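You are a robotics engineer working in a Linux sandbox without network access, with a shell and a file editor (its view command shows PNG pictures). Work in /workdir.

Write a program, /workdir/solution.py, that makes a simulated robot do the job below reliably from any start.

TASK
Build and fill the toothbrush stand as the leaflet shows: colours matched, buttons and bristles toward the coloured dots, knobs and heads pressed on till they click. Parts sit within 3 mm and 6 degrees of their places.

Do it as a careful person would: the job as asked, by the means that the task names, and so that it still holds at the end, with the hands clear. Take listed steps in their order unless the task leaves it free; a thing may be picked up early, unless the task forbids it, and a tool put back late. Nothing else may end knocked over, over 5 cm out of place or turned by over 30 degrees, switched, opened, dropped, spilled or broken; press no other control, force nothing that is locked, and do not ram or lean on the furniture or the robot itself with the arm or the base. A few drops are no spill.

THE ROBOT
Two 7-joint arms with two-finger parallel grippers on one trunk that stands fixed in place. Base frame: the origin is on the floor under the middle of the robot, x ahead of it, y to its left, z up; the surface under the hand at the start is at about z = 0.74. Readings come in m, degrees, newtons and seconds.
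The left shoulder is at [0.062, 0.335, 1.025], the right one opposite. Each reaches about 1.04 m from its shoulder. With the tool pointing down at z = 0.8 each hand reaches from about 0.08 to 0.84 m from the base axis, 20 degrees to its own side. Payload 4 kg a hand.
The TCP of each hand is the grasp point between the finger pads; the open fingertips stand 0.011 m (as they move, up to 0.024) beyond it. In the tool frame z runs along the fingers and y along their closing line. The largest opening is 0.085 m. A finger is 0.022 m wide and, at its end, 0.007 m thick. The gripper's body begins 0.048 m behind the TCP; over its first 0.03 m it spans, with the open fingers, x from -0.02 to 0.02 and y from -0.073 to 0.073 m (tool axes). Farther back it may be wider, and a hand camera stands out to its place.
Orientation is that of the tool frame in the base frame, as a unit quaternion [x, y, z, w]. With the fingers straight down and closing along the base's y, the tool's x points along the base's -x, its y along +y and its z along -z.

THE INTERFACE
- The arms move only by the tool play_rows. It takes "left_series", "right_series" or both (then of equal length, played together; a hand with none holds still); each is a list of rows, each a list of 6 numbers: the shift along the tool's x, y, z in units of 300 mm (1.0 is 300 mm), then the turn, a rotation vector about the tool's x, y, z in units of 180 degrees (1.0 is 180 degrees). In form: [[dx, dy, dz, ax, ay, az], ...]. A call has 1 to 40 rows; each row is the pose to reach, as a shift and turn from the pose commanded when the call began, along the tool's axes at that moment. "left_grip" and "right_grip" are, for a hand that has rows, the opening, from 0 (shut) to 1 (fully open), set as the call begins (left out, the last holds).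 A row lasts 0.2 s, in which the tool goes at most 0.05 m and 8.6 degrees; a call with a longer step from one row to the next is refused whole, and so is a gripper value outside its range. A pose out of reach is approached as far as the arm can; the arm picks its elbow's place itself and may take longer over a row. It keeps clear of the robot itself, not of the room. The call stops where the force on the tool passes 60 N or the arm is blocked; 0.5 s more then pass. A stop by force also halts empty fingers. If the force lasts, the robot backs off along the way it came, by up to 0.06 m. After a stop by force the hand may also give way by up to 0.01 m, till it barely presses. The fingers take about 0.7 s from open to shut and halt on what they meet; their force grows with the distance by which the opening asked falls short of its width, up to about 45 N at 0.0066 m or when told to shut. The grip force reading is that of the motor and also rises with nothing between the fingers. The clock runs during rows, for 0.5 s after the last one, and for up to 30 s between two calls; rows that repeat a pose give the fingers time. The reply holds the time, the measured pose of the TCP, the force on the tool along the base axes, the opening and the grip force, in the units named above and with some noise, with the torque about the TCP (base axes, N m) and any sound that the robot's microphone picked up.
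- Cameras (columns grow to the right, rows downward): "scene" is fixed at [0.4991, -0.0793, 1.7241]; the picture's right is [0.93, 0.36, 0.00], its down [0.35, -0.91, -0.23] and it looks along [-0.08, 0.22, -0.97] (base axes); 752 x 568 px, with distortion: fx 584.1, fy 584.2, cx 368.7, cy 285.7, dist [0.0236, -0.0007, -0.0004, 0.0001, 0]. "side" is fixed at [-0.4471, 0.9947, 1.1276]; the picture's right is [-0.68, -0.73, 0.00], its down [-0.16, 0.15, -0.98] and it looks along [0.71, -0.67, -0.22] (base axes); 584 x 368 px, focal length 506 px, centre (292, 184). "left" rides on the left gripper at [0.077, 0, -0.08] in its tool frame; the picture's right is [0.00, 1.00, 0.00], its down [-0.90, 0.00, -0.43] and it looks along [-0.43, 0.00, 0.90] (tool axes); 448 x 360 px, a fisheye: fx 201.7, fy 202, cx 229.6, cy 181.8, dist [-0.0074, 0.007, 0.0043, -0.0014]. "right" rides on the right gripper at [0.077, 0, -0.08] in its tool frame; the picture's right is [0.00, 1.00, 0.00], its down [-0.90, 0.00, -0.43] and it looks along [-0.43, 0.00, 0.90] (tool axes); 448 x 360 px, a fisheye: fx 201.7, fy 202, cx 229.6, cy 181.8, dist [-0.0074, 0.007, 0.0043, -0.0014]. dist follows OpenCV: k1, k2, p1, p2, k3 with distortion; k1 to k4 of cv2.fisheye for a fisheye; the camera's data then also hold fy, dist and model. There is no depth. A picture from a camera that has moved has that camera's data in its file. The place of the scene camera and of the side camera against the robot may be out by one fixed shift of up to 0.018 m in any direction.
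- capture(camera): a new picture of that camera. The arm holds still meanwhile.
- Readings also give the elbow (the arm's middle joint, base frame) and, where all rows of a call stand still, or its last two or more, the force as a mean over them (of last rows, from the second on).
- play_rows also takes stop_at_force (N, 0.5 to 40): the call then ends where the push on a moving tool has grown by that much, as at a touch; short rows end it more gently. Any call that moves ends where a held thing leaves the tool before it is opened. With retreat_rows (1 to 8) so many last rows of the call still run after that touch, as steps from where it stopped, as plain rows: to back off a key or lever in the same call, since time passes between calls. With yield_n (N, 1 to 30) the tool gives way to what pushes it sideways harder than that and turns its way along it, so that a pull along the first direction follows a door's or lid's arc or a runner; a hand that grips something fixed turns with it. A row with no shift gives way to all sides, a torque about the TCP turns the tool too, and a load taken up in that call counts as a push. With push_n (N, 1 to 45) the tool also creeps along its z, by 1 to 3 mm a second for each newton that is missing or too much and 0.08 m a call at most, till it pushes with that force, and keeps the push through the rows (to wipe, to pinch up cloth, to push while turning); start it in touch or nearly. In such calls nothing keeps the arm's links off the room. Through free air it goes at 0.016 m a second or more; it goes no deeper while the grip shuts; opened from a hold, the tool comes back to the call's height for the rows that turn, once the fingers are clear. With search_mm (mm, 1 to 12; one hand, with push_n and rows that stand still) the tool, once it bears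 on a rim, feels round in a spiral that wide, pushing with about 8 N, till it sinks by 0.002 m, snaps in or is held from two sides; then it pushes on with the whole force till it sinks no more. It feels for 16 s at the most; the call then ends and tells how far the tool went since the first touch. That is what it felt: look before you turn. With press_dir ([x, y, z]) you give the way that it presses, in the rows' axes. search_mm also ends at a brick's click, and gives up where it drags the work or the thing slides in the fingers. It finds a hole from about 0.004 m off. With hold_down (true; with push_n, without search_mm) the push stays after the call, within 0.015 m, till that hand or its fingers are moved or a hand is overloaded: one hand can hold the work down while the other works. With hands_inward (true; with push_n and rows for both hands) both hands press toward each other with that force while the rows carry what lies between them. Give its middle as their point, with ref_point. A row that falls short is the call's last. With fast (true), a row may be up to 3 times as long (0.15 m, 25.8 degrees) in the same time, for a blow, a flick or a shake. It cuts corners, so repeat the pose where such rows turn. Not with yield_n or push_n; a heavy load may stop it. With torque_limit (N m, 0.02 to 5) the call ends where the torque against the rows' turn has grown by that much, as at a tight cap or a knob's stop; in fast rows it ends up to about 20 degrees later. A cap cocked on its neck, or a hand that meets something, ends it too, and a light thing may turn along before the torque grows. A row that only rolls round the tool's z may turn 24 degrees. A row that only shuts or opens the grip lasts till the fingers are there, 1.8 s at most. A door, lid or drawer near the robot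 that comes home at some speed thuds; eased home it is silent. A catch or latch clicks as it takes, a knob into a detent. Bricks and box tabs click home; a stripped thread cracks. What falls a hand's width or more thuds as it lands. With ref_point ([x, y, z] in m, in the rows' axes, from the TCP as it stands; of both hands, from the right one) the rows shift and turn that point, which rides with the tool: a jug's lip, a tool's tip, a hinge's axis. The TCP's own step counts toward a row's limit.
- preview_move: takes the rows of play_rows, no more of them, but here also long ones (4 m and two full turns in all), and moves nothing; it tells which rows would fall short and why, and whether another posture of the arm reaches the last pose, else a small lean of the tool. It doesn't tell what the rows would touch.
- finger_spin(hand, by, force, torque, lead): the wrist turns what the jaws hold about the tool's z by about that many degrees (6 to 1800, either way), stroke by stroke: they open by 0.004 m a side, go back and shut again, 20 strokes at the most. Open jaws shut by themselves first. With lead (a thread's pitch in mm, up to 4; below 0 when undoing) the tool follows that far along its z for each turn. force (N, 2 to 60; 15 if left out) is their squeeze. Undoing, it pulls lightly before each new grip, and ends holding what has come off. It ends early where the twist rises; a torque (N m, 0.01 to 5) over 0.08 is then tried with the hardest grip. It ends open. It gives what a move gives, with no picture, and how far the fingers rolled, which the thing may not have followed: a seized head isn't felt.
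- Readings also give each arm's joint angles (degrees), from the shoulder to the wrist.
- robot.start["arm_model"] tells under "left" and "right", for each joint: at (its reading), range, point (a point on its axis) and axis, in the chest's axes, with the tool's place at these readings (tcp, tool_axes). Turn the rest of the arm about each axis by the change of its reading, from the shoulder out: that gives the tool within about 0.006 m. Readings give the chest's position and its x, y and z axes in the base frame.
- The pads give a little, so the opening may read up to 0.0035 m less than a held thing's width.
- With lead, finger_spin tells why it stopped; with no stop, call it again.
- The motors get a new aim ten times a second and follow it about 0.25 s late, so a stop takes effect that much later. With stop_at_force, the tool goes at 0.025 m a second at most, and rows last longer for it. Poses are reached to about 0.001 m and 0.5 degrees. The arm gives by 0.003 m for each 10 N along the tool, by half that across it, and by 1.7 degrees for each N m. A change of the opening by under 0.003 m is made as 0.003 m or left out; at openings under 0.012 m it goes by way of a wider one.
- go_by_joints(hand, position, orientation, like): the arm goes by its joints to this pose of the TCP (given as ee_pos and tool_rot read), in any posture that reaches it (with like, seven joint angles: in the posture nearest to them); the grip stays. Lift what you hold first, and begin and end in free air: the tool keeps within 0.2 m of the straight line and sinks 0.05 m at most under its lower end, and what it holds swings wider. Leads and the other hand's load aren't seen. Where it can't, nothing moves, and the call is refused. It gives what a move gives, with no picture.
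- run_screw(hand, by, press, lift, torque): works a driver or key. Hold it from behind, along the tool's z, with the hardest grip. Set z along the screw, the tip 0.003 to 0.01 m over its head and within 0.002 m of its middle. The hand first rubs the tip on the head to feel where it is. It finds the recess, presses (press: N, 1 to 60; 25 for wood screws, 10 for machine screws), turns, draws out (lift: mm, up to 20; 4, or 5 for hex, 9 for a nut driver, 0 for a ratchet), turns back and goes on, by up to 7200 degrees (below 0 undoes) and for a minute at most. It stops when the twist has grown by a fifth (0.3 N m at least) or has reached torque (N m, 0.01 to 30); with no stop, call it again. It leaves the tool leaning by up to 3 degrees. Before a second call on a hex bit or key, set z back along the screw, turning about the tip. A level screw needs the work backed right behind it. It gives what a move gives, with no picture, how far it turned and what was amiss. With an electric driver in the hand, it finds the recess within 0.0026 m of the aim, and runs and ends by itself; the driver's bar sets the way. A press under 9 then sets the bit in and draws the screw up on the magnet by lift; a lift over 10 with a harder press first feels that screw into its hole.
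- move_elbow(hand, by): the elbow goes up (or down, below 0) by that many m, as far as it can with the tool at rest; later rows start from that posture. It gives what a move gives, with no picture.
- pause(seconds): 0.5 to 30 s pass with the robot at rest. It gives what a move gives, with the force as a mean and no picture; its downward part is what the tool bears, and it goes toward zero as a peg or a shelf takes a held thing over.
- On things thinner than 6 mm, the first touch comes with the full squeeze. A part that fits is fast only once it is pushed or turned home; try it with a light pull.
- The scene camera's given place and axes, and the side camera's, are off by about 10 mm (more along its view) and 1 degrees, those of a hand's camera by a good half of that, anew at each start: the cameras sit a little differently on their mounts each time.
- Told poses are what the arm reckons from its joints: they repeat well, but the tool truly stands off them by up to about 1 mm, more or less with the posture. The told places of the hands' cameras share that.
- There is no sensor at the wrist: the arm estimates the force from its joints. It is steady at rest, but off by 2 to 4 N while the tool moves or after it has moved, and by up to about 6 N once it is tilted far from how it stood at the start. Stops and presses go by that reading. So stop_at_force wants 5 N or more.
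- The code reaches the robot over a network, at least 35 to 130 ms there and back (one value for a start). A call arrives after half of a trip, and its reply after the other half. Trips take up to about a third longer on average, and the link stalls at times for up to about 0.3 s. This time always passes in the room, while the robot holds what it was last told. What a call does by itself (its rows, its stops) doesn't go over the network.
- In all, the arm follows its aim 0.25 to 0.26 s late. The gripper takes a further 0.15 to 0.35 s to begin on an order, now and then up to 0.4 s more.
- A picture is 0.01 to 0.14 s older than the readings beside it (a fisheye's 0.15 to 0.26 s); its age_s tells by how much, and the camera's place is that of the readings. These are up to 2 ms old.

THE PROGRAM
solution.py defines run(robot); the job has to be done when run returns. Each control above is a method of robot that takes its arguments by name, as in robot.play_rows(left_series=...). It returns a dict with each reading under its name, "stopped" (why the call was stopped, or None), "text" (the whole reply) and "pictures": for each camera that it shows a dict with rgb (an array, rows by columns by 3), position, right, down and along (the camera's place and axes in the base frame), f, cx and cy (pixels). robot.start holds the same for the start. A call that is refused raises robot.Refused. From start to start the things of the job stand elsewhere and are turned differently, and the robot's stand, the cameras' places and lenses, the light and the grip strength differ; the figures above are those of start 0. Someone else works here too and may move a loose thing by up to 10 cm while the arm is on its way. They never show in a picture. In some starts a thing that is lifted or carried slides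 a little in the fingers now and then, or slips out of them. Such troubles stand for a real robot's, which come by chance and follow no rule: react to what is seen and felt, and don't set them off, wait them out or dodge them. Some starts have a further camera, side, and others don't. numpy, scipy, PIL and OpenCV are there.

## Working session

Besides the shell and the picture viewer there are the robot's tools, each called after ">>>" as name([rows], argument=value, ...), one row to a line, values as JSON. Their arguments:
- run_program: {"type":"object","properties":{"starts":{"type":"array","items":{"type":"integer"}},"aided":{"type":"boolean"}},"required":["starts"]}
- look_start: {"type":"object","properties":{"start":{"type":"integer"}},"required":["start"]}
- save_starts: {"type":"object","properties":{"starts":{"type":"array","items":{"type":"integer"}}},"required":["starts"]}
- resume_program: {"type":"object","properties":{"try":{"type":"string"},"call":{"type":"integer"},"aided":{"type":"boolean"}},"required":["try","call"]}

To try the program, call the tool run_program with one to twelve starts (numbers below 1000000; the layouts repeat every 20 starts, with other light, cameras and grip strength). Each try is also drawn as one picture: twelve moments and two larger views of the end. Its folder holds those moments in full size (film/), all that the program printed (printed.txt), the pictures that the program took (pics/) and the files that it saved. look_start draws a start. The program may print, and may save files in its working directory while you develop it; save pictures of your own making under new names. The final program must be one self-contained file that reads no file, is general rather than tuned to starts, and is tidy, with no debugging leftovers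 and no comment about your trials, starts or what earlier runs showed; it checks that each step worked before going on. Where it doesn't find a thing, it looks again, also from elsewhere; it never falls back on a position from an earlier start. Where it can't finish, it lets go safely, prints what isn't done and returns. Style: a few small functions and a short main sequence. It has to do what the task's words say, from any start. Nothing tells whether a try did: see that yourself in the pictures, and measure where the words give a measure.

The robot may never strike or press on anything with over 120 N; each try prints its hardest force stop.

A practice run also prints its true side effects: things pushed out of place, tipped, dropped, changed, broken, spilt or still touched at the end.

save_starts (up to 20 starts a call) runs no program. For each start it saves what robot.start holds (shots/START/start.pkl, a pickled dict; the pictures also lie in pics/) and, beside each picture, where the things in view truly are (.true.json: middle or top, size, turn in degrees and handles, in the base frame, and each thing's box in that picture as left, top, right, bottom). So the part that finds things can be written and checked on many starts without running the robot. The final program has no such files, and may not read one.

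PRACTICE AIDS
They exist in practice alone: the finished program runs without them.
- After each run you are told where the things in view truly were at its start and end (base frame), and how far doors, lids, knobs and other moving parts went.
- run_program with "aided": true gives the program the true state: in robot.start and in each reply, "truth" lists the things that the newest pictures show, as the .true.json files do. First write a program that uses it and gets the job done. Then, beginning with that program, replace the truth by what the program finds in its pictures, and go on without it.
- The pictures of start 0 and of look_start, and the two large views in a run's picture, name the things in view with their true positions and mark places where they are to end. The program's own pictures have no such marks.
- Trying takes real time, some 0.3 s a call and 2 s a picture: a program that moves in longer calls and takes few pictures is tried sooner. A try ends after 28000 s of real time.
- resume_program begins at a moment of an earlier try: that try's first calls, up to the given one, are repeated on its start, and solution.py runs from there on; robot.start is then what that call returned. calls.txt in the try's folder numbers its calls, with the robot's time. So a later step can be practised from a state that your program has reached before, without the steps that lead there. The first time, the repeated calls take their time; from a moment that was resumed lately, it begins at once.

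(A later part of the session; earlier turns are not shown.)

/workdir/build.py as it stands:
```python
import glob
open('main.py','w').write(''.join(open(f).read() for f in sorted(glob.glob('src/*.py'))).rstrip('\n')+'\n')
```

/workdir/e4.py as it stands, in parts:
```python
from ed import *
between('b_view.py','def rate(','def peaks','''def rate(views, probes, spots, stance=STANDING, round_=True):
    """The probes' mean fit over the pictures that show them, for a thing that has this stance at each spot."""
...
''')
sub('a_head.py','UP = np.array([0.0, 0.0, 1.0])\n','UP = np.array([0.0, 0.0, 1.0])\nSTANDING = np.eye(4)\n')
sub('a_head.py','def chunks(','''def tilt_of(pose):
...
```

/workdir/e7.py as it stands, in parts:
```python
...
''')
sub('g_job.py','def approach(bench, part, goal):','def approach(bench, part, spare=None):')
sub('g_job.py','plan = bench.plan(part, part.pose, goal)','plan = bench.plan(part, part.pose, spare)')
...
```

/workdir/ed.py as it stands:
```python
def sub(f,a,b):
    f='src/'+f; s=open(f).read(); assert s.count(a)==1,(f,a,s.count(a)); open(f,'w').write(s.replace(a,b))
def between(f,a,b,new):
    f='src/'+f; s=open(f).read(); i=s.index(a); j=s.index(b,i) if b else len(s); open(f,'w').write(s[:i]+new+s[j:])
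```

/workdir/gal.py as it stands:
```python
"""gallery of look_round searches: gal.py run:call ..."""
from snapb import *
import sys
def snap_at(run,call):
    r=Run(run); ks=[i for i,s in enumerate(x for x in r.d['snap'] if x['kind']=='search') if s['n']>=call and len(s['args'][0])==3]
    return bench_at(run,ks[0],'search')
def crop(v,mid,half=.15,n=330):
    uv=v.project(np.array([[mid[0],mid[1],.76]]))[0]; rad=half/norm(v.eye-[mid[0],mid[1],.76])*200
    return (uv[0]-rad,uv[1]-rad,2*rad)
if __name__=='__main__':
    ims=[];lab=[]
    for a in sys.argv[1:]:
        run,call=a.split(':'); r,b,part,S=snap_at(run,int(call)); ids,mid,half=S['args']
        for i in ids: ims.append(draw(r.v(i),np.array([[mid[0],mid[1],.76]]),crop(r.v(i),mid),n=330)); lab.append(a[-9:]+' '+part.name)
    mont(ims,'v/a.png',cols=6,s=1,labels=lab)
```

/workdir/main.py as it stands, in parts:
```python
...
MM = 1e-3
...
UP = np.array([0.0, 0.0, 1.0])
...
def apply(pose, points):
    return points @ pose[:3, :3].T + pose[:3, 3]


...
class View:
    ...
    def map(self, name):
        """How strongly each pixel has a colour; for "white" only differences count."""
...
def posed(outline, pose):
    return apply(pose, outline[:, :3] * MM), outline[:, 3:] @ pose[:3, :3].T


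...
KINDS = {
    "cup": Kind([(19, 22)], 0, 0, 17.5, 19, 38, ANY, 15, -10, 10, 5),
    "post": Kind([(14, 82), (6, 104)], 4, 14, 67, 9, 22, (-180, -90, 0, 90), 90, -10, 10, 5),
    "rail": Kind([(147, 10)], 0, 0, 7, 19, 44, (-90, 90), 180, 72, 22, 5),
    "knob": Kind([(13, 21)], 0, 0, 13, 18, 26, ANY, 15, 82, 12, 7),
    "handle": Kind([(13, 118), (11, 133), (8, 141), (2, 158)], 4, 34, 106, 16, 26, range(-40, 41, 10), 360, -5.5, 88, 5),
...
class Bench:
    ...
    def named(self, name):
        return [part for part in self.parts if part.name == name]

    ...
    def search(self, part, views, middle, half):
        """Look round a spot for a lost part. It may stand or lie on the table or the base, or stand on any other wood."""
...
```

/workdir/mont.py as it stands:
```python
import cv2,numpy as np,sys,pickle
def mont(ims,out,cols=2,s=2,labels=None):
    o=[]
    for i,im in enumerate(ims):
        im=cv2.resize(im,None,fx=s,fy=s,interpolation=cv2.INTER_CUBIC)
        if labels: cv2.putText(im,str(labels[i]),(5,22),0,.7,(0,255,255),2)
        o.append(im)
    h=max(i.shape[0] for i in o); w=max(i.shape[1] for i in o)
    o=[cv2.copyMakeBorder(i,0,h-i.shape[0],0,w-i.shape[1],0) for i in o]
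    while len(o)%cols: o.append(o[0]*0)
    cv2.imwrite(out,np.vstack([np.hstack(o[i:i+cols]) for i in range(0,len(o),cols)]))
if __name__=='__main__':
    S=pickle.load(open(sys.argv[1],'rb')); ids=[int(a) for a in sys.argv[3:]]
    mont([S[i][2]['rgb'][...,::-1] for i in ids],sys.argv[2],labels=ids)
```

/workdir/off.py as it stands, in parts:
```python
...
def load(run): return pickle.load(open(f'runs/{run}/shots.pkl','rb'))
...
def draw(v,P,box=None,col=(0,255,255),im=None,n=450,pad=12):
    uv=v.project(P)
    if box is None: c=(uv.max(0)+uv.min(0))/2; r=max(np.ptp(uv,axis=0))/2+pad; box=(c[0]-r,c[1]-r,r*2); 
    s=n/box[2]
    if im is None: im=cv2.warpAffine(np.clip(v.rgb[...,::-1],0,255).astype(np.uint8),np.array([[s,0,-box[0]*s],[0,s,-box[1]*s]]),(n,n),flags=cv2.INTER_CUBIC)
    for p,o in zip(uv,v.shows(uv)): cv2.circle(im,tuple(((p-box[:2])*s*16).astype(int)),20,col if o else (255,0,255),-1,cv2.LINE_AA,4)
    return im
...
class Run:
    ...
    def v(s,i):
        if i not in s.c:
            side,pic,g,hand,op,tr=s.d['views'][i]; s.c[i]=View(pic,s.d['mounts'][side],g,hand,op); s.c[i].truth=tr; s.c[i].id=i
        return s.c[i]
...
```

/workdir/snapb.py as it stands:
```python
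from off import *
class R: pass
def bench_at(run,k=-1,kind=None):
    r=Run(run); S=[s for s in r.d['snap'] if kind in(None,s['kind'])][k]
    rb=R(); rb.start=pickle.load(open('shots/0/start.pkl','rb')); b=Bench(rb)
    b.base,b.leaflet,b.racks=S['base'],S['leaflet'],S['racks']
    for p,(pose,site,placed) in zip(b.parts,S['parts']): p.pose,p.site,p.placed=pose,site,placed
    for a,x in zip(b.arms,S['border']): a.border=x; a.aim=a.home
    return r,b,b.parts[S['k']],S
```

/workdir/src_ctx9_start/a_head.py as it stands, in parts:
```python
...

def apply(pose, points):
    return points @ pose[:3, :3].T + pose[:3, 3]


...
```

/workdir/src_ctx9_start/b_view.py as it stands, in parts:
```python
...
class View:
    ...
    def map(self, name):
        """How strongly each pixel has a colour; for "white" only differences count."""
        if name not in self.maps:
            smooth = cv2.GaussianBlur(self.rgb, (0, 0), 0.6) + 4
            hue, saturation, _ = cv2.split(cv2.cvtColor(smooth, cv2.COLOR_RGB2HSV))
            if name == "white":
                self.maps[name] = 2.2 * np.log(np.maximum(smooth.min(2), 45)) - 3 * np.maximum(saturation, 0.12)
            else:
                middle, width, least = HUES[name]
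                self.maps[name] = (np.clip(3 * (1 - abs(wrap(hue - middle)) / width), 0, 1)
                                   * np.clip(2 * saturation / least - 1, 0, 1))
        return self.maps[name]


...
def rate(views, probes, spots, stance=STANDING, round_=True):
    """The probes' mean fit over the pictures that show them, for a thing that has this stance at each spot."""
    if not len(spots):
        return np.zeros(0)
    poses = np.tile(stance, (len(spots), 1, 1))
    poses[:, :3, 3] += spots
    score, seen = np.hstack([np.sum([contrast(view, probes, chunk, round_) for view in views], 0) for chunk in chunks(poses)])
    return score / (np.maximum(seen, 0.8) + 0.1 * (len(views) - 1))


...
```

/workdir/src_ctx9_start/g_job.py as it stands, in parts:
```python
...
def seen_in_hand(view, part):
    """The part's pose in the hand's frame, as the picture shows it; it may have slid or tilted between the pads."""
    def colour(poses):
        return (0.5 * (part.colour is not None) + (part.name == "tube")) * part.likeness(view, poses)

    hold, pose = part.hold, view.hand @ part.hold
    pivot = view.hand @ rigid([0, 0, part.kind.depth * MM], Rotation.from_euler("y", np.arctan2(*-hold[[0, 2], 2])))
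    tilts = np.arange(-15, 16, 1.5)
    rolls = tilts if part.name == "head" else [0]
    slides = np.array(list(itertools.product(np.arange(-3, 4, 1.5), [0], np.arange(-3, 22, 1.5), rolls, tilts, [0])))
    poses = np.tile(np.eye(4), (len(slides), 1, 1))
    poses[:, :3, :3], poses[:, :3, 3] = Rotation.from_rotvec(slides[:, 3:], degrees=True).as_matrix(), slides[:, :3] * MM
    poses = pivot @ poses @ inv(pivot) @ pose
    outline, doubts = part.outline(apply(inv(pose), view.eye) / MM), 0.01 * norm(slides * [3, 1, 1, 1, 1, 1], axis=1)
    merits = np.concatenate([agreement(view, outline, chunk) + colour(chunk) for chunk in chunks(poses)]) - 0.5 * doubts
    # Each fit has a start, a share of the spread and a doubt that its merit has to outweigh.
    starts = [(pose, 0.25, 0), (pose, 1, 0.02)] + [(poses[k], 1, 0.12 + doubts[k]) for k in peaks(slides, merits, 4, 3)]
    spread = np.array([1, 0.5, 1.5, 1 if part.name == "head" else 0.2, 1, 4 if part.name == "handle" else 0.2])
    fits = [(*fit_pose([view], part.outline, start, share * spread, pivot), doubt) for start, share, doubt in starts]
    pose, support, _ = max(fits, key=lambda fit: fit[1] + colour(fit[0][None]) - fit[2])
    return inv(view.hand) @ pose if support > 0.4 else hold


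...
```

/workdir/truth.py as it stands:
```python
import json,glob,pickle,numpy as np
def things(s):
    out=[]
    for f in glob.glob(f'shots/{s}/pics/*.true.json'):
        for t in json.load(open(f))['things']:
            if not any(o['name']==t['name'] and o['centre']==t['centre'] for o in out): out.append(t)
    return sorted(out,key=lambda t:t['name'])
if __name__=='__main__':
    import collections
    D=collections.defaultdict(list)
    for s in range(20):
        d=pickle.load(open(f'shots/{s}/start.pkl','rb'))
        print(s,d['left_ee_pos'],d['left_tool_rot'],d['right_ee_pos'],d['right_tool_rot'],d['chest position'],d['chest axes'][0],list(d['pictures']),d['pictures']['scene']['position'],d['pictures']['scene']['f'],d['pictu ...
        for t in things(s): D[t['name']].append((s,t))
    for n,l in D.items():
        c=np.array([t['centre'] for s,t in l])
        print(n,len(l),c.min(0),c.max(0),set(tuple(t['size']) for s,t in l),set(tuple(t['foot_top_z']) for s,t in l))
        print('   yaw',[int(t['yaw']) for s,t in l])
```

>>> run_program(starts=[70,71,72,73,74,75,76,77], aided=true)

```text
start 70: the program ran to its end; ended at 848 s after 482 calls; force stops 0; side effects: tb handle1 was dropped, not set down; tb paste was dropped, not set down; tb handle2 was dropped, not set down; picture: runs/034_start70/film.png
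truly, at the start (base frame, m): square post middle [0.455, -0.209, 0.796], turned -90.0 degrees; square post middle [0.455, -0.271, 0.796], turned -90.0 degrees; brush rail middle [0.314, 0.093, 0.745], turned -92.0 degrees; blue drip cup middle [0.646, 0.345, 0.751], turned 151.0 degrees; blue toothbrush handle middle [0.55, 0.263, 0.824], turned -78.0 degrees; green drip cup middle [0.387, 0.206, 0.751], turned 157.0 degrees; green toothbrush handle middle [0.55, 0.379, 0.824], turned -115.0 degrees; red drip cup middle [0.62, 0.002, 0.751], turned 103.0 degrees; red toothbrush handle middle [0.55, 0.205, 0.824], turned -60.0 degrees; purple drip cup middle [0.582, -0.129, 0.751], turned 101.0 degrees; purple toothbrush handle middle [0.55, 0.321, 0.824], turned -98.0 degrees; rinsing beaker middle [0.303, 0.383, 0.776], turned -4.0 degrees; mint toothpaste middle [0.636, -0.233, 0.795], turned -39.0 degrees; sand timer middle [0.491, -0.466, 0.78], turned 11.0 degrees; post knob middle [0.366, -0.392, 0.75], turned -13.0 degrees; post knob middle [0.378, -0.309, 0.75], turned -11.0 degrees
truly, at the end (base frame, m): square post middle [0.499, 0.026, 0.781], turned -170.0 degrees; square post middle [0.405, -0.329, 0.755], turned 57.0 degrees; brush rail middle [0.456, 0.024, 0.765], turned -89.0 degrees; blue drip cup middle [0.505, 0.078, 0.759], turned 43.0 degrees; blue toothbrush handle middle [0.55, 0.263, 0.824], turned -78.0 degrees; green drip cup middle [0.504, 0.025, 0.759], turned -152.0 degrees; green toothbrush handle middle [0.314, 0.388, 0.753], turned -86.0 degrees; red drip cup middle [0.503, -0.026, 0.759], turned 103.0 degrees; red toothbrush handle middle [0.678, -0.102, 0.753], turned 3.0 degrees; purple drip cup middle [0.503, -0.078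, 0.759], turned 146.0 degrees; purple toothbrush handle middle [0.55, 0.321, 0.824], turned -98.0 degrees; rinsing beaker middle [0.29, 0.336, 0.766], turned 91.0 degrees; mint toothpaste middle [0.58, -0.153, 0.751], turned -152.0 degrees; sand timer middle [0.446, -0.212, 0.768], turned 0.0 degrees; post knob middle [0.366, -0.392, 0.75], turned -13.0 degrees; post knob middle [0.341, -0.282, 0.75], turned -81.0 degrees
cpu 51 clock 848 placed 4 | blue cup@147:it is not between the None [514 2 757]/0 | knob@291:something is in the fi None [501 -26 753]/0 [492 -229 747]/90 None [552 -106 753]/90

start 71: the program ran to its end; ended at 866 s after 482 calls; force stops 1, the hardest at 60 N; side effects: none; picture: runs/034_start71/film.png
truly, at the start (base frame, m): square post middle [0.455, -0.209, 0.796], turned -90.0 degrees; square post middle [0.455, -0.271, 0.796], turned -90.0 degrees; brush rail middle [0.344, -0.028, 0.745], turned -93.0 degrees; blue drip cup middle [0.325, 0.228, 0.751], turned 21.0 degrees; blue toothbrush handle middle [0.55, 0.263, 0.824], turned -78.0 degrees; green drip cup middle [0.46, 0.222, 0.751], turned 109.0 degrees; green toothbrush handle middle [0.55, 0.379, 0.824], turned -115.0 degrees; red drip cup middle [0.468, 0.369, 0.751], turned -88.0 degrees; red toothbrush handle middle [0.55, 0.205, 0.824], turned -60.0 degrees; purple drip cup middle [0.362, 0.373, 0.751], turned 89.0 degrees; purple toothbrush handle middle [0.55, 0.321, 0.824], turned -98.0 degrees; rinsing beaker middle [0.656, 0.325, 0.776], turned 149.0 degrees; mint toothpaste middle [0.345, -0.242, 0.795], turned -82.0 degrees; sand timer middle [0.639, -0.449, 0.78], turned 82.0 degrees; post knob middle [0.33, -0.348, 0.75], turned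 7.0 degrees; post knob middle [0.621, -0.273, 0.75], turned 50.0 degrees
truly, at the end (base frame, m): square post middle [0.41, 0.201, 0.751], turned 123.0 degrees; square post middle [0.502, -0.196, 0.757], turned 81.0 degrees; brush rail middle [0.513, 0.007, 0.775], turned -86.0 degrees; blue drip cup middle [0.503, 0.079, 0.759], turned -19.0 degrees; blue toothbrush handle middle [0.55, 0.263, 0.824], turned -78.0 degrees; green drip cup middle [0.504, 0.027, 0.759], turned 138.0 degrees; green toothbrush handle middle [0.662, 0.387, 0.753], turned -60.0 degrees; red drip cup middle [0.504, -0.025, 0.759], turned -89.0 degrees; red toothbrush handle middle [0.616, 0.025, 0.753], turned 179.0 degrees; purple drip cup middle [0.504, -0.078, 0.759], turned 149.0 degrees; purple toothbrush handle middle [0.55, 0.321, 0.824], turned -98.0 degrees; rinsing beaker middle [0.495, 0.211, 0.766], turned -176.0 degrees; mint toothpaste middle [0.386, -0.132, 0.795], turned -85.0 degrees; sand timer middle [0.589, -0.435, 0.755], turned -3.0 degrees; post knob middle [0.438, -0.081, 0.758], turned -54.0 degrees; post knob middle [0.621, -0.273, 0.75], turned 50.0 degrees
cpu 51 clock 866 placed 4 [367 180 754]/90 None [438 -81 756]/0 [615 -56 754]/90 None [621 11 750]/90 [523 -241 751]/90 [497 175 767]/90 [590 -395 756]/90 [385 -132 742]/0

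start 72: the program ran to its end; ended at 899 s after 503 calls; force stops 0; side effects: none; picture: runs/034_start72/film.png
truly, at the start (base frame, m): square post middle [0.455, -0.209, 0.796], turned -90.0 degrees; square post middle [0.455, -0.271, 0.796], turned -90.0 degrees; brush rail middle [0.284, -0.04, 0.745], turned 95.0 degrees; blue drip cup middle [0.632, 0.13, 0.751], turned -101.0 degrees; blue toothbrush handle middle [0.55, 0.263, 0.824], turned -78.0 degrees; green drip cup middle [0.77, 0.36, 0.751], turned -162.0 degrees; green toothbrush handle middle [0.55, 0.379, 0.824], turned -115.0 degrees; red drip cup middle [0.344, 0.217, 0.751], turned 16.0 degrees; red toothbrush handle middle [0.55, 0.205, 0.824], turned -60.0 degrees; purple drip cup middle [0.604, 0.046, 0.751], turned 26.0 degrees; purple toothbrush handle middle [0.55, 0.321, 0.824], turned -98.0 degrees; rinsing beaker middle [0.467, 0.338, 0.776], turned 48.0 degrees; mint toothpaste middle [0.609, -0.209, 0.795], turned 93.0 degrees; sand timer middle [0.376, -0.184, 0.78], turned -2.0 degrees; post knob middle [0.415, -0.412, 0.75], turned 26.0 degrees; post knob middle [0.351, -0.258, 0.75], turned -16.0 degrees
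truly, at the end (base frame, m): square post middle [0.442, -0.126, 0.771], turned -92.0 degrees; square post middle [0.466, -0.244, 0.806], turned -51.0 degrees; brush rail middle [0.336, -0.014, 0.745], turned 92.0 degrees; blue drip cup middle [0.503, 0.078, 0.759], turned -101.0 degrees; blue toothbrush handle middle [0.55, 0.263, 0.824], turned -79.0 degrees; green drip cup middle [0.504, 0.027, 0.759], turned 118.0 degrees; green toothbrush handle middle [0.456, 0.418, 0.753], turned 30.0 degrees; red drip cup middle [0.504, -0.026, 0.759], turned 17.0 degrees; red toothbrush handle middle [0.687, -0.08, 0.753], turned -4.0 degrees; purple drip cup middle [0.504, -0.079, 0.759], turned 25.0 degrees; purple toothbrush handle middle [0.55, 0.321, 0.824], turned -97.0 degrees; rinsing beaker middle [0.444, 0.188, 0.766], turned -118.0 degrees; mint toothpaste middle [0.478, 0.004, 0.776], turned -81.0 degrees; sand timer middle [0.387, -0.04, 0.771], turned 82.0 degrees; post knob middle [0.507, -0.199, 0.75], turned 138.0 degrees; post knob middle [0.351, -0.258, 0.75], turned -16.0 degrees
cpu 53 clock 898 placed 4 | red cup@101:it is not between the None [466 -244 753]/0 [514 2 758]/0 [507 -198 746]/0 None [497 -53 765]/90 [542 -65 749]/90 [413 205 765]/90 [421 -58 775]/90 [424 -3 772]/90

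start 73: the program ran to its end; ended at 711 s after 362 calls; force stops 0; side effects: none; picture: runs/034_start73/film.png
truly, at the start (base frame, m): square post middle [0.405, -0.159, 0.796], turned -90.0 degrees; square post middle [0.405, -0.221, 0.796], turned -90.0 degrees; brush rail middle [0.243, 0.007, 0.745], turned -85.0 degrees; blue drip cup middle [0.653, 0.237, 0.751], turned -101.0 degrees; blue toothbrush handle middle [0.5, 0.313, 0.824], turned -78.0 degrees; green drip cup middle [0.38, 0.318, 0.751], turned 120.0 degrees; green toothbrush handle middle [0.5, 0.429, 0.824], turned -115.0 degrees; red drip cup middle [0.374, 0.417, 0.751], turned -133.0 degrees; red toothbrush handle middle [0.5, 0.255, 0.824], turned -60.0 degrees; purple drip cup middle [0.247, 0.426, 0.751], turned -45.0 degrees; purple toothbrush handle middle [0.5, 0.371, 0.824], turned -98.0 degrees; rinsing beaker middle [0.56, 0.533, 0.776], turned 51.0 degrees; mint toothpaste middle [0.463, -0.343, 0.795], turned -3.0 degrees; sand timer middle [0.485, -0.397, 0.78], turned -173.0 degrees; post knob middle [0.57, -0.274, 0.75], turned -125.0 degrees; post knob middle [0.539, 0.088, 0.75], turned 10.0 degrees
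truly, at the end (base frame, m): square post middle [0.405, -0.159, 0.796], turned -90.0 degrees; square post middle [0.405, -0.221, 0.796], turned -90.0 degrees; brush rail middle [0.243, 0.007, 0.745], turned -85.0 degrees; blue drip cup middle [0.457, 0.129, 0.767], turned 121.0 degrees; blue toothbrush handle middle [0.5, 0.313, 0.824], turned -78.0 degrees; green drip cup middle [0.456, 0.077, 0.759], turned 165.0 degrees; green toothbrush handle middle [0.5, 0.429, 0.824], turned -115.0 degrees; red drip cup middle [0.455, 0.025, 0.759], turned -134.0 degrees; red toothbrush handle middle [0.5, 0.255, 0.824], turned -60.0 degrees; purple drip cup middle [0.247, 0.426, 0.751], turned -45.0 degrees; purple toothbrush handle middle [0.5, 0.371, 0.824], turned -98.0 degrees; rinsing beaker middle [0.56, 0.533, 0.776], turned 51.0 degrees; mint toothpaste middle [0.463, -0.343, 0.795], turned -3.0 degrees; sand timer middle [0.485, -0.397, 0.78], turned -173.0 degrees; post knob middle [0.57, -0.274, 0.75], turned -125.0 degrees; post knob middle [0.539, 0.088, 0.75], turned 10.0 degrees
cpu 53 clock 711 placed 2 | blue cup@149:it slipped out of the [459 125 776]/90 it is not between the it slipped out of the [453 127 777]/180 the fingers missed it the right hand did not [456 128 778]/180 it is not between the the fingers missed it the blue cup does not

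start 74: the program ran to its end; ended at 821 s after 480 calls; force stops 0; side effects: tb handle1 was dropped, not set down; tb paste was dropped, not set down; tb handle2 was dropped, not set down; picture: runs/034_start74/film.png
truly, at the start (base frame, m): square post middle [0.455, -0.209, 0.796], turned -90.0 degrees; square post middle [0.455, -0.271, 0.796], turned -90.0 degrees; brush rail middle [0.292, 0.039, 0.745], turned 99.0 degrees; blue drip cup middle [0.393, 0.245, 0.751], turned 25.0 degrees; blue toothbrush handle middle [0.55, 0.263, 0.824], turned -78.0 degrees; green drip cup middle [0.734, 0.311, 0.751], turned 99.0 degrees; green toothbrush handle middle [0.55, 0.379, 0.824], turned -115.0 degrees; red drip cup middle [0.287, 0.305, 0.751], turned 24.0 degrees; red toothbrush handle middle [0.55, 0.205, 0.824], turned -60.0 degrees; purple drip cup middle [0.584, 0.075, 0.751], turned -116.0 degrees; purple toothbrush handle middle [0.55, 0.321, 0.824], turned -98.0 degrees; rinsing beaker middle [0.419, 0.387, 0.776], turned 99.0 degrees; mint toothpaste middle [0.639, -0.217, 0.795], turned -169.0 degrees; sand timer middle [0.286, -0.32, 0.78], turned -162.0 degrees; post knob middle [0.661, -0.35, 0.75], turned -104.0 degrees; post knob middle [0.473, -0.451, 0.75], turned -60.0 degrees
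truly, at the end (base frame, m): square post middle [0.456, -0.169, 0.751], turned 110.0 degrees; square post middle [0.521, -0.263, 0.751], turned -172.0 degrees; brush rail middle [0.406, 0.015, 0.765], turned 94.0 degrees; blue drip cup middle [0.503, 0.078, 0.759], turned -20.0 degrees; blue toothbrush handle middle [0.55, 0.263, 0.824], turned -78.0 degrees; green drip cup middle [0.503, 0.027, 0.759], turned 39.0 degrees; green toothbrush handle middle [0.391, 0.361, 0.753], turned -101.0 degrees; red drip cup middle [0.505, -0.026, 0.759], turned 25.0 degrees; red toothbrush handle middle [0.669, 0.18, 0.753], turned -1.0 degrees; purple drip cup middle [0.505, -0.078, 0.759], turned -71.0 degrees; purple toothbrush handle middle [0.55, 0.321, 0.824], turned -98.0 degrees; rinsing beaker middle [0.388, 0.216, 0.776], turned -163.0 degrees; mint toothpaste middle [0.452, -0.004, 0.772], turned -167.0 degrees; sand timer middle [0.405, -0.282, 0.755], turned -137.0 degrees; post knob middle [0.62, -0.191, 0.75], turned 147.0 degrees; post knob middle [0.473, -0.451, 0.75], turned -60.0 degrees
cpu 50 clock 821 placed 4 None [406 15 759]/0 [619 -191 761]/180 None [311 225 753]/90 [502 -26 754]/0 [561 -169 748]/90 [388 216 739]/0 [376 -252 756]/90 [465 -56 774]/90

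start 75: the program ran to its end; ended at 800 s after 468 calls; force stops 0; side effects: tb beaker on the floor; picture: runs/034_start75/film.png
truly, at the start (base frame, m): square post middle [0.505, -0.259, 0.796], turned -90.0 degrees; square post middle [0.505, -0.321, 0.796], turned -90.0 degrees; brush rail middle [0.365, -0.103, 0.745], turned -87.0 degrees; blue drip cup middle [0.485, 0.407, 0.751], turned -115.0 degrees; blue toothbrush handle middle [0.6, 0.213, 0.824], turned -78.0 degrees; green drip cup middle [0.732, 0.202, 0.751], turned 134.0 degrees; green toothbrush handle middle [0.6, 0.329, 0.824], turned -115.0 degrees; red drip cup middle [0.511, 0.215, 0.751], turned -122.0 degrees; red toothbrush handle middle [0.6, 0.155, 0.824], turned -60.0 degrees; purple drip cup middle [0.461, 0.327, 0.751], turned -26.0 degrees; purple toothbrush handle middle [0.6, 0.271, 0.824], turned -98.0 degrees; rinsing beaker middle [0.366, 0.147, 0.776], turned -108.0 degrees; mint toothpaste middle [0.72, -0.43, 0.795], turned 124.0 degrees; sand timer middle [0.518, -0.393, 0.78], turned 61.0 degrees; post knob middle [0.459, -0.402, 0.75], turned 93.0 degrees; post knob middle [0.444, -0.245, 0.75], turned 173.0 degrees
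truly, at the end (base frame, m): square post middle [0.545, -0.276, 0.759], turned -132.0 degrees; square post middle [0.581, -0.223, 0.751], turned 128.0 degrees; brush rail middle [0.48, -0.069, 0.765], turned -95.0 degrees; blue drip cup middle [0.553, 0.028, 0.759], turned -115.0 degrees; blue toothbrush handle middle [0.6, 0.213, 0.824], turned -78.0 degrees; green drip cup middle [0.555, -0.023, 0.759], turned 103.0 degrees; green toothbrush handle middle [0.469, 0.264, 0.753], turned -7.0 degrees; red drip cup middle [0.554, -0.076, 0.759], turned -121.0 degrees; red toothbrush handle middle [0.542, -0.129, 0.783], turned -10.0 degrees; purple drip cup middle [0.554, -0.128, 0.759], turned 5.0 degrees; purple toothbrush handle middle [0.6, 0.271, 0.824], turned -98.0 degrees; rinsing beaker middle [0.094, 0.373, 0.026], turned -46.0 degrees; mint toothpaste middle [0.655, -0.182, 0.751], turned 172.0 degrees; sand timer middle [0.538, -0.217, 0.767], turned 110.0 degrees; post knob middle [0.556, -0.178, 0.77], turned 105.0 degrees; post knob middle [0.444, -0.245, 0.75], turned 173.0 degrees
cpu 51 clock 800 placed 4 None [563 -50 755]/0 [555 -177 761]/0 [527 -179 774]/90 None [533 -66 769]/90 [580 -61 749]/90 None [648 -235 754]/90

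start 76: the program ran to its end; ended at 890 s after 497 calls; force stops 0; side effects: none; picture: runs/034_start76/film.png
truly, at the start (base frame, m): square post middle [0.405, -0.209, 0.796], turned -90.0 degrees; square post middle [0.405, -0.271, 0.796], turned -90.0 degrees; brush rail middle [0.25, 0.052, 0.745], turned -92.0 degrees; blue drip cup middle [0.371, 0.306, 0.751], turned -64.0 degrees; blue toothbrush handle middle [0.5, 0.263, 0.824], turned -78.0 degrees; green drip cup middle [0.618, 0.275, 0.751], turned -60.0 degrees; green toothbrush handle middle [0.5, 0.379, 0.824], turned -115.0 degrees; red drip cup middle [0.642, 0.373, 0.751], turned 171.0 degrees; red toothbrush handle middle [0.5, 0.205, 0.824], turned -60.0 degrees; purple drip cup middle [0.475, 0.459, 0.751], turned -154.0 degrees; purple toothbrush handle middle [0.5, 0.321, 0.824], turned -98.0 degrees; rinsing beaker middle [0.302, 0.396, 0.776], turned 41.0 degrees; mint toothpaste middle [0.348, -0.437, 0.795], turned -26.0 degrees; sand timer middle [0.571, -0.232, 0.78], turned -150.0 degrees; post knob middle [0.374, -0.322, 0.75], turned 114.0 degrees; post knob middle [0.598, -0.391, 0.75], turned 122.0 degrees
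truly, at the end (base frame, m): square post middle [0.418, -0.154, 0.771], turned 33.0 degrees; square post middle [0.536, -0.033, 0.751], turned -81.0 degrees; brush rail middle [0.412, 0.009, 0.777], turned -92.0 degrees; blue drip cup middle [0.454, 0.078, 0.759], turned -124.0 degrees; blue toothbrush handle middle [0.5, 0.263, 0.824], turned -78.0 degrees; green drip cup middle [0.453, 0.025, 0.759], turned -60.0 degrees; green toothbrush handle middle [0.308, 0.234, 0.753], turned 104.0 degrees; red drip cup middle [0.454, -0.027, 0.759], turned 141.0 degrees; red toothbrush handle middle [0.621, 0.216, 0.753], turned 147.0 degrees; purple drip cup middle [0.454, -0.078, 0.759], turned -155.0 degrees; purple toothbrush handle middle [0.5, 0.321, 0.824], turned -98.0 degrees; rinsing beaker middle [0.281, 0.332, 0.766], turned 23.0 degrees; mint toothpaste middle [0.332, -0.345, 0.751], turned -144.0 degrees; sand timer middle [0.532, -0.089, 0.762], turned 78.0 degrees; post knob middle [0.414, -0.036, 0.796], turned 144.0 degrees; post knob middle [0.598, -0.391, 0.75], turned 122.0 degrees
cpu 51 clock 890 placed 4 | red cup@101:it is not between the None [485 -39 753]/90 [463 1 754]/0 None [498 -92 747]/90 [296 300 766]/90 [497 -68 756]/90 [435 -35 759]/0

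start 77: the program ran to its end; ended at 803 s after 475 calls; force stops 0; side effects: tb handle1 on the floor; picture: runs/034_start77/film.png
truly, at the start (base frame, m): square post middle [0.505, -0.259, 0.796], turned -90.0 degrees; square post middle [0.505, -0.321, 0.796], turned -90.0 degrees; brush rail middle [0.331, -0.064, 0.745], turned -88.0 degrees; blue drip cup middle [0.337, 0.191, 0.751], turned 120.0 degrees; blue toothbrush handle middle [0.6, 0.213, 0.824], turned -78.0 degrees; green drip cup middle [0.461, 0.365, 0.751], turned 92.0 degrees; green toothbrush handle middle [0.6, 0.329, 0.824], turned -115.0 degrees; red drip cup middle [0.483, 0.187, 0.751], turned 177.0 degrees; red toothbrush handle middle [0.6, 0.155, 0.824], turned -60.0 degrees; purple drip cup middle [0.629, 0.016, 0.751], turned 149.0 degrees; purple toothbrush handle middle [0.6, 0.271, 0.824], turned -98.0 degrees; rinsing beaker middle [0.689, 0.274, 0.776], turned -54.0 degrees; mint toothpaste middle [0.362, -0.252, 0.795], turned 105.0 degrees; sand timer middle [0.684, -0.098, 0.78], turned -109.0 degrees; post knob middle [0.623, -0.053, 0.75], turned 136.0 degrees; post knob middle [0.477, -0.453, 0.75], turned 85.0 degrees
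truly, at the end (base frame, m): square post middle [0.42, 0.035, 0.751], turned 85.0 degrees; square post middle [0.609, -0.221, 0.751], turned 78.0 degrees; brush rail middle [0.353, -0.062, 0.745], turned -92.0 degrees; blue drip cup middle [0.555, 0.027, 0.759], turned 90.0 degrees; blue toothbrush handle middle [0.6, 0.213, 0.824], turned -78.0 degrees; green drip cup middle [0.554, -0.024, 0.759], turned 92.0 degrees; green toothbrush handle middle [0.071, 0.352, 0.013], turned -156.0 degrees; red drip cup middle [0.553, -0.077, 0.759], turned 177.0 degrees; red toothbrush handle middle [0.694, -0.046, 0.753], turned -157.0 degrees; purple drip cup middle [0.554, -0.128, 0.759], turned 89.0 degrees; purple toothbrush handle middle [0.6, 0.271, 0.824], turned -97.0 degrees; rinsing beaker middle [0.288, 0.111, 0.766], turned 92.0 degrees; mint toothpaste middle [0.388, -0.21, 0.795], turned 142.0 degrees; sand timer middle [0.707, -0.142, 0.755], turned -147.0 degrees; post knob middle [0.626, -0.052, 0.75], turned 134.0 degrees; post knob middle [0.57, -0.253, 0.75], turned 76.0 degrees
cpu 49 clock 803 placed 4 | blue cup@148:slid [428 88 753]/90 [557 -219 752]/90 [353 -63 739]/0 [571 -253 740]/0 [663 28 751]/90 None [553 -77 755]/0 [620 -97 748]/90 None [681 -112 756]/90 [389 -211 741]/0
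```

```bash
cd /workdir && cat > ev.py <<'EOF'
"""score the look_round searches of aided runs: ev.py [-o] [kinds] -> cases.pkl"""
from snapb import *
import sys,glob,os
from multiprocessing import Pool
NAMES={'post':'square post','rail':'brush rail','knob':'post knob','cup':'drip cup','handle':'toothbrush handle','head':'head','beaker':'rinsing beaker','timer':'sand timer','tube':'toothpaste'}
def cases(pat='runs/03[4-9]_start*'):
    out=[]
    for d in sorted(glob.glob(pat)):
        if not os.path.exists(d+'/dev.pkl'): continue
        r=Run(d[5:]); S=[s for s in r.d['snap'] if s['kind']=='search']
        if r.d['views'][-1][5] is None: continue
        out+=[(d[5:],k,r.d['parts'][s['k']][0]) for k,s in enumerate(S) if len(s['args'][0])==3]
    return out
def truths(r,S,part):
    T={}
    for i in S['args'][0]:
        for t in r.v(i).truth or []:
            if NAMES[part.name] in t['name'] and (part.colour or '') in t['name']: T[tuple(np.round(t['centre'],2))]=np.array(t['centre'])
    return list(T.values())
def middle(part,pose): return apply(pose,part.length/2*MM*UP)
def one(c):
    run,k,name=c; r,b,part,S=bench_at(run,k,'search'); ids,mid,half=S['args']; t=time.time()
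    T=truths(r,S,part); others=[middle(p,p.pose) for p in b.named(name) if p is not part and p.pose is not None]
    T=[x for x in T if all(norm(x-o)>.012 for o in others)]
    pose=b.search(part,[r.v(i) for i in ids],mid,HALF or half)
    return dict(run=run,k=k,name=name,pose=pose,T=T,mid=mid,t=time.time()-t,m=None if pose is None else middle(part,pose))
HALF=float(os.environ.get('HALF',0))
def show(R):
    ok=bad=miss=out=0
    for n,x in enumerate(R):
        T=sorted(x['T'],key=lambda t:norm(t-(x['m'] if x['m'] is not None else x['mid'])[:3]) if x['m'] is not None else norm(t[:2]-x['mid'][:2]))
        far=not T or abs(T[0][:2]-x['mid'][:2]).max()>(HALF or .13)+.01
        e=None if x['m'] is None or not T else norm(T[0]-x['m'])*1e3
        tag='ok' if e is not None and e<7 else 'BAD' if x['m'] is not None else 'out' if far else 'MISS'
        ok+=tag=='ok';bad+=tag=='BAD';miss+=tag=='MISS';out+=tag=='out'; x['tag']=tag
        if tag not in('ok','out') or '-v' in sys.argv: print(n,x['run'][-2:],x['k'],x['name'],tag,'true',T and (T[0]*1e3).round().astype(int),'found',None if x['m'] is None else ((x['m']*1e3).round().astype(int),int(np.degrees(np.arccos(np.clip(x['pose'][2,2],-1,1))))),'far'*bool(far),'%.0fs'%x['t'])
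    print('ok',ok,'bad',bad,'miss',miss,'out',out,'mean t %.1f'%np.mean([x['t'] for x in R]))
if __name__=='__main__':
    cv2.setNumThreads(1)
    kinds=[a for a in sys.argv[1:] if a in KINDS]
    C=[c for c in cases() if not kinds or c[2] in kinds]
    with Pool(2) as p: R=p.map(one,C,1)
    show(R); pickle.dump(R,open('cases.pkl','wb'))
EOF
python - <<'EOF'
from off import *
r=Run('034_start70'); print(len(r.v(60).truth),r.v(60).truth[:2],[t['name'] for t in r.v(60).truth])
EOF
OMP_NUM_THREADS=1 python ev.py
```

```text
16 [{'name': 'square post', 'centre': [0.497, 0.019, 0.781], 'size': [0.022, 0.022, 0.104], 'yaw': -1.0, 'tilt': 90, 'foot_top_z': [0.77, 0.792]}, {'name': 'square post', 'centre': [0.405, -0.329, 0.755], 'size': [0.022, 0.022, 0.104], 'yaw': 57.0, 'tilt': 97, 'foot_top_z': [0.737, 0.772]}] ['square post', 'square post', 'brush rail', 'blue drip cup', 'blue toothbrush handle', 'green drip cup', 'green toothbrush handle', 'red drip cup', 'red toothbrush handle', 'purple drip cup', 'purple toothbrush handle', 'rinsing beaker', 'mint toothpaste', 'sand timer', 'post knob', 'post knob']
0 70 0 post MISS true [494  19 781] found None  0s
2 70 2 rail BAD true [456  24 765] found (array([514,   2, 762]), 0)  1s
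5 70 5 head BAD true [] found (array([501, -26, 791]), 0) far 2s
6 70 6 head BAD true [] found (array([ 489, -192,  747]), 90) far 2s
8 70 8 timer MISS true [ 446 -212  768] found None  0s
11 71 1 post MISS true [ 501 -193  757] found None  1s
12 71 2 rail MISS true [509   8 775] found None  1s
13 71 3 knob BAD true [438 -81 758] found (array([438, -81, 767]), 0)  1s
16 71 6 head BAD true [] found (array([627,  48, 750]), 89) far 2s
17 71 7 head BAD true [] found (array([ 525, -203,  751]), 89) far 2s
21 72 0 post MISS true [ 442 -126  771] found None  1s
23 72 2 rail BAD true [] found (array([514,   2, 763]), 0) far 0s
24 72 3 knob BAD true [] found (array([ 507, -198,  757]), 0) far 1s
27 72 6 head BAD true [] found (array([464, -71, 765]), 90) far 2s
28 72 7 head BAD true [] found (array([579, -58, 749]), 90) far 2s
29 72 8 beaker BAD true [] found (array([445, 189, 765]), 89) far 1s
30 72 9 timer BAD true [] found (array([385, -40, 775]), 89) far 0s
32 73 0 cup BAD true [453 128 767] found (array([448, 124, 776]), 90)  1s
35 74 0 post MISS true [ 521 -263  751] found None  1s
36 74 1 post MISS true [ 494 -119  777] found None  2s
40 74 5 handle BAD true [362 214 753] found (array([388, 207, 753]), 89) far 0s
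41 74 6 head BAD true [] found (array([502, -26, 791]), 0) far 1s
42 74 7 head BAD true [] found (array([ 585, -141,  748]), 90) far 2s
46 75 0 post MISS true [ 532 -187  772] found None  2s
47 75 1 post MISS true [ 580 -223  751] found None  2s
48 75 2 rail BAD true [480 -69 765] found (array([563, -50, 760]), 0)  1s
50 75 4 handle BAD true [ 541 -129  783] found (array([ 547, -103,  774]), 90)  2s
52 75 6 head BAD true [] found (array([497, -55, 769]), 89) far 3s
53 75 7 head BAD true [] found (array([617, -61, 749]), 90) far 2s
55 75 9 timer MISS true [ 538 -217  767] found None  0s
57 76 0 post MISS true [ 412 -149  771] found None  1s
59 76 2 rail BAD true [411   9 777] found (array([463,   1, 759]), 0)  0s
60 76 3 knob MISS true [414 -36 796] found None  1s
63 76 6 head BAD true [] found (array([535, -83, 747]), 90) far 2s
66 76 9 timer BAD true [532 -89 762] found (array([534, -83, 756]), 90) far 0s
67 76 10 tube BAD true [ 332 -345  751] found (array([435, -35, 814]), 0) far 1s
74 77 6 head BAD true [] found (array([553, -77, 792]), 0) far 2s
75 77 7 head BAD true [] found (array([609, -61, 748]), 90) far 2s
ok 26 bad 26 miss 12 out 15 mean t 1.1
```

```bash
cd /workdir && cat > gal2.py <<'EOF'
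"""draw cases of cases.pkl"""
from gal import *
R=pickle.load(open('cases.pkl','rb')); ims=[];lab=[]
for a in sys.argv[1:]:
    x=R[int(a)]; r,b,part,S=bench_at(x['run'],x['k'],'search'); ids,mid,half=S['args']
    c=x['m'] if x['m'] is not None else mid
    if x['T']: c=min(x['T'],key=lambda t:norm(t[:2]-c[:2]))
    for i in ids:
        v=r.v(i); box=crop(v,c,.19 if part.name=='rail' else .11); P=c[None]
        if x['pose'] is not None:
            o=part.fallen_outline if x['pose'][2,2]<.8 and part.name!='rail' else part.outline
            P=posed(o(apply(inv(x['pose']),v.eye)/MM),x['pose'])[0]
        ims.append(draw(v,P,box,n=250)); lab.append(a+' '+part.name[:4])
mont(ims,'v/a.png',cols=6,s=1,labels=lab)
EOF
python gal2.py 0 11 21 35 36 46 47 57 2 12 48 59
```

```text
(no output)
```

View /workdir/v/a.png

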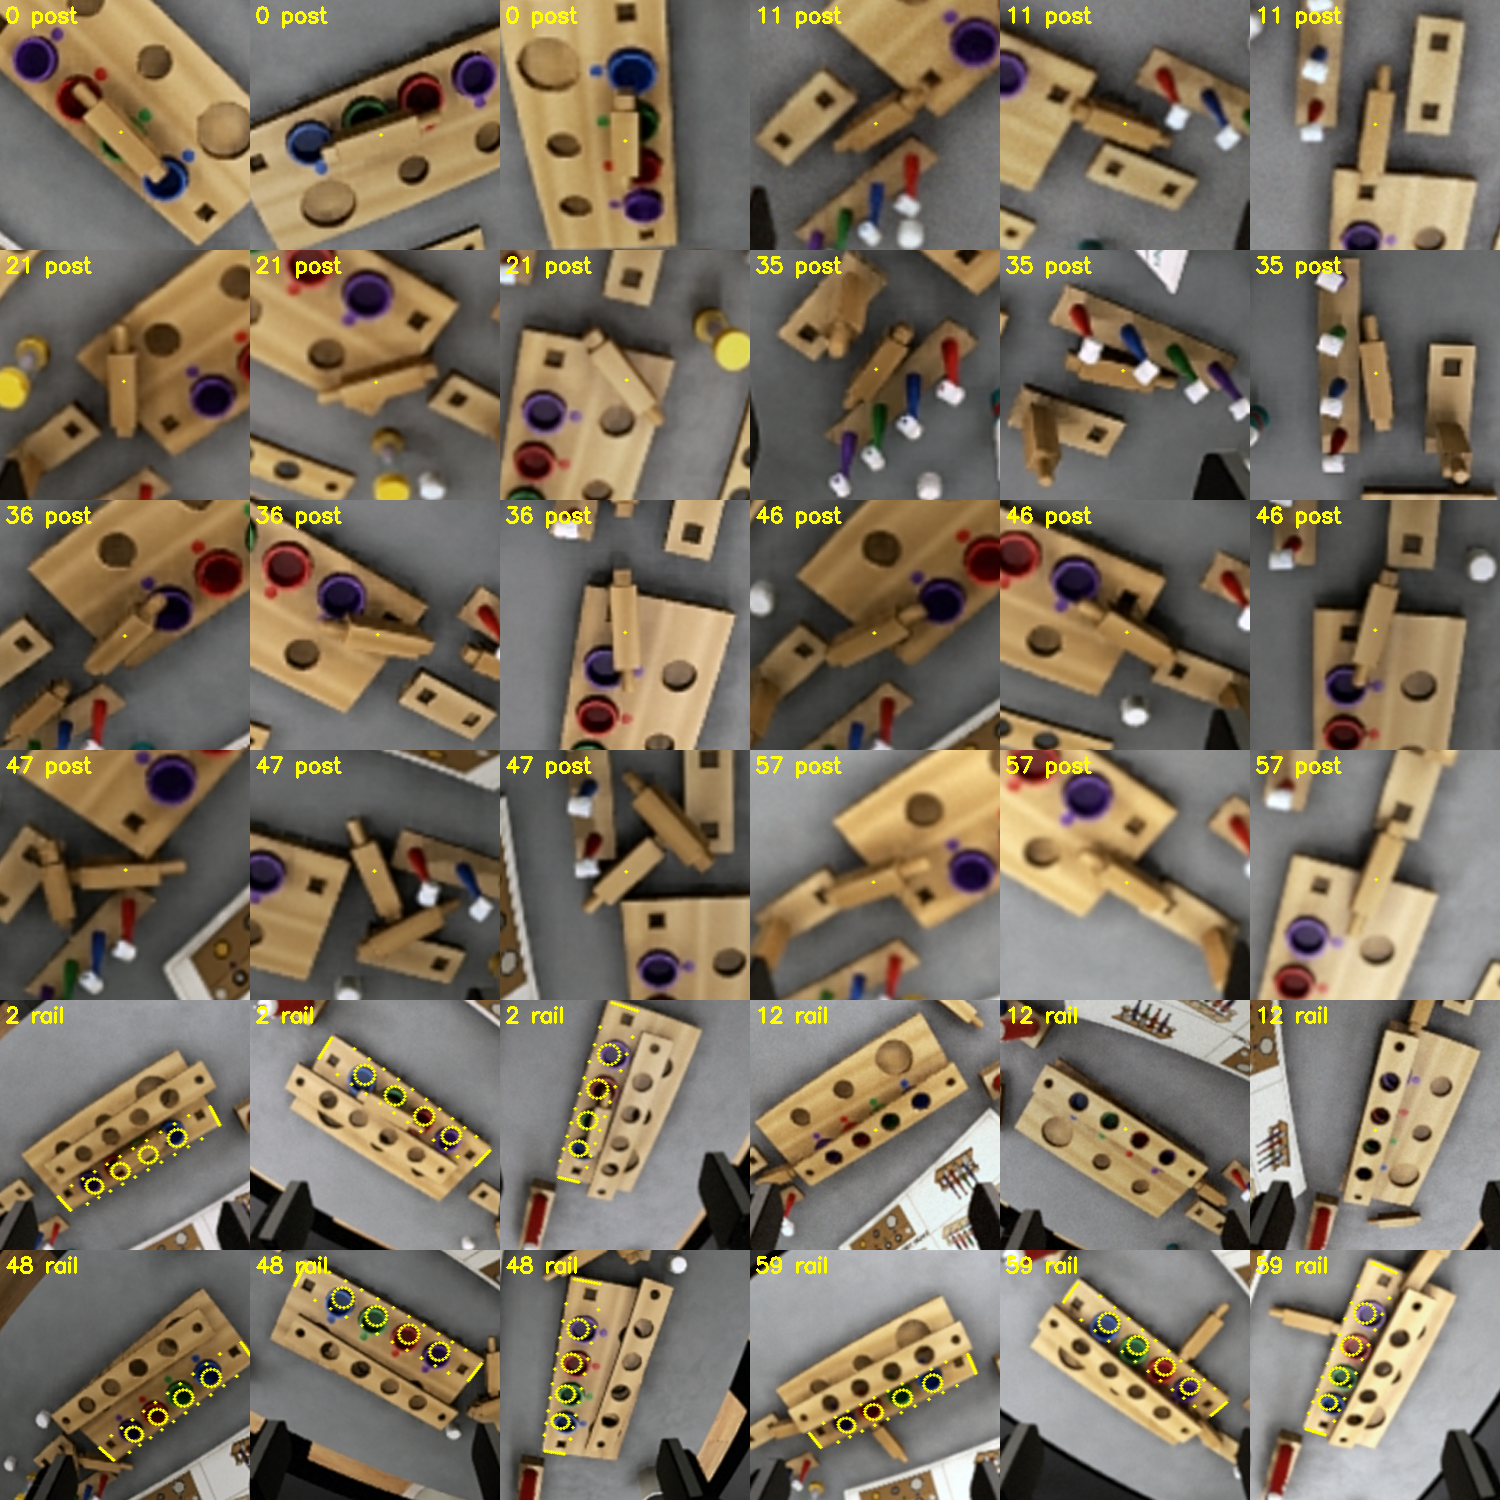

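```bash
cd /workdir && cat ed.py && cat > e20.py <<'EOF'
from ed import *
# geometry helper
sub('a_head.py','''def apply(pose, points):''','''def variants(pose, pivot, *ranges):
    """The pose after each mix of these shifts (mm) and turns in the axes of the pivot, and the mixes."""
    mixes = np.array(list(itertools.product(*ranges)), float)
    steps = np.tile(np.eye(4), (len(mixes), 1, 1))
    steps[:, :3, :3], steps[:, :3, 3] = Rotation.from_rotvec(mixes[:, 3:], degrees=True).as_matrix(), mixes[:, :3] * MM
    return pivot @ steps @ inv(pivot) @ pose, mixes


def apply(pose, points):''')
between('g_job.py','''    slides = np.array(list(''','''    outline, doubts =''','''    poses, slides = variants(pose, pivot, np.arange(-3, 4, 1.5), [0], np.arange(-3, 22, 1.5), rolls, tilts, [0])
''')
sub('b_view.py','''    poses = np.tile(stance, (len(spots), 1, 1))
    poses[:, :3, 3] += spots
''','''    poses = stance + np.pad(spots[..., None], ((0, 0), (0, 1), (3, 0)))
''')
sub('b_view.py','''            else:
                middle, width''','''            elif name == "edge":
                slope = norm(np.gradient(np.log(smooth[..., 1] + 30)), axis=0)
                self.maps[name] = 1.5 * cv2.GaussianBlur(np.tanh(14 * slope), (0, 0), 0.7)
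            else:
                middle, width''')
EOF
python e20.py && grep -n "variants" -A3 src/g_job.py | head; python - <<'EOF'
from gal import *
R=pickle.load(open('cases.pkl','rb')); ims=[]
for n in (0,21,36,46,57,2):
    x=R[n]; r,b,part,S=bench_at(x['run'],x['k'],'search'); ids,mid,half=S['args']; c=x['T'][0] if len(x['T'])==1 else min(x['T'],key=lambda t:norm(t[:2]-mid[:2]))
    for i in ids:
        v=r.v(i); box=crop(v,c,.11); m=v.map('edge'); v.rgb=np.repeat(m[...,None],3,2)*170
        ims.append(draw(v,c[None],box,n=250))
mont(ims,'v/a.png',cols=6,s=1)
EOF
```

```text
def sub(f,a,b):
    f='src/'+f; s=open(f).read(); assert s.count(a)==1,(f,a,s.count(a)); open(f,'w').write(s.replace(a,b))
def between(f,a,b,new):
    f='src/'+f; s=open(f).read(); i=s.index(a); j=s.index(b,i) if b else len(s); open(f,'w').write(s[:i]+new+s[j:])
80:    poses, slides = variants(pose, pivot, np.arange(-3, 4, 1.5), [0], np.arange(-3, 22, 1.5), rolls, tilts, [0])
81-    outline, doubts = part.outline(apply(inv(pose), view.eye) / MM), 0.01 * norm(slides * [3, 1, 1, 1, 1, 1], axis=1)
82-    merits = np.concatenate([agreement(view, outline, chunk) + colour(chunk) for chunk in chunks(poses)]) - 0.5 * doubts
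83-    # Each fit has a start, a share of the spread and a doubt that its merit has to outweigh.
```

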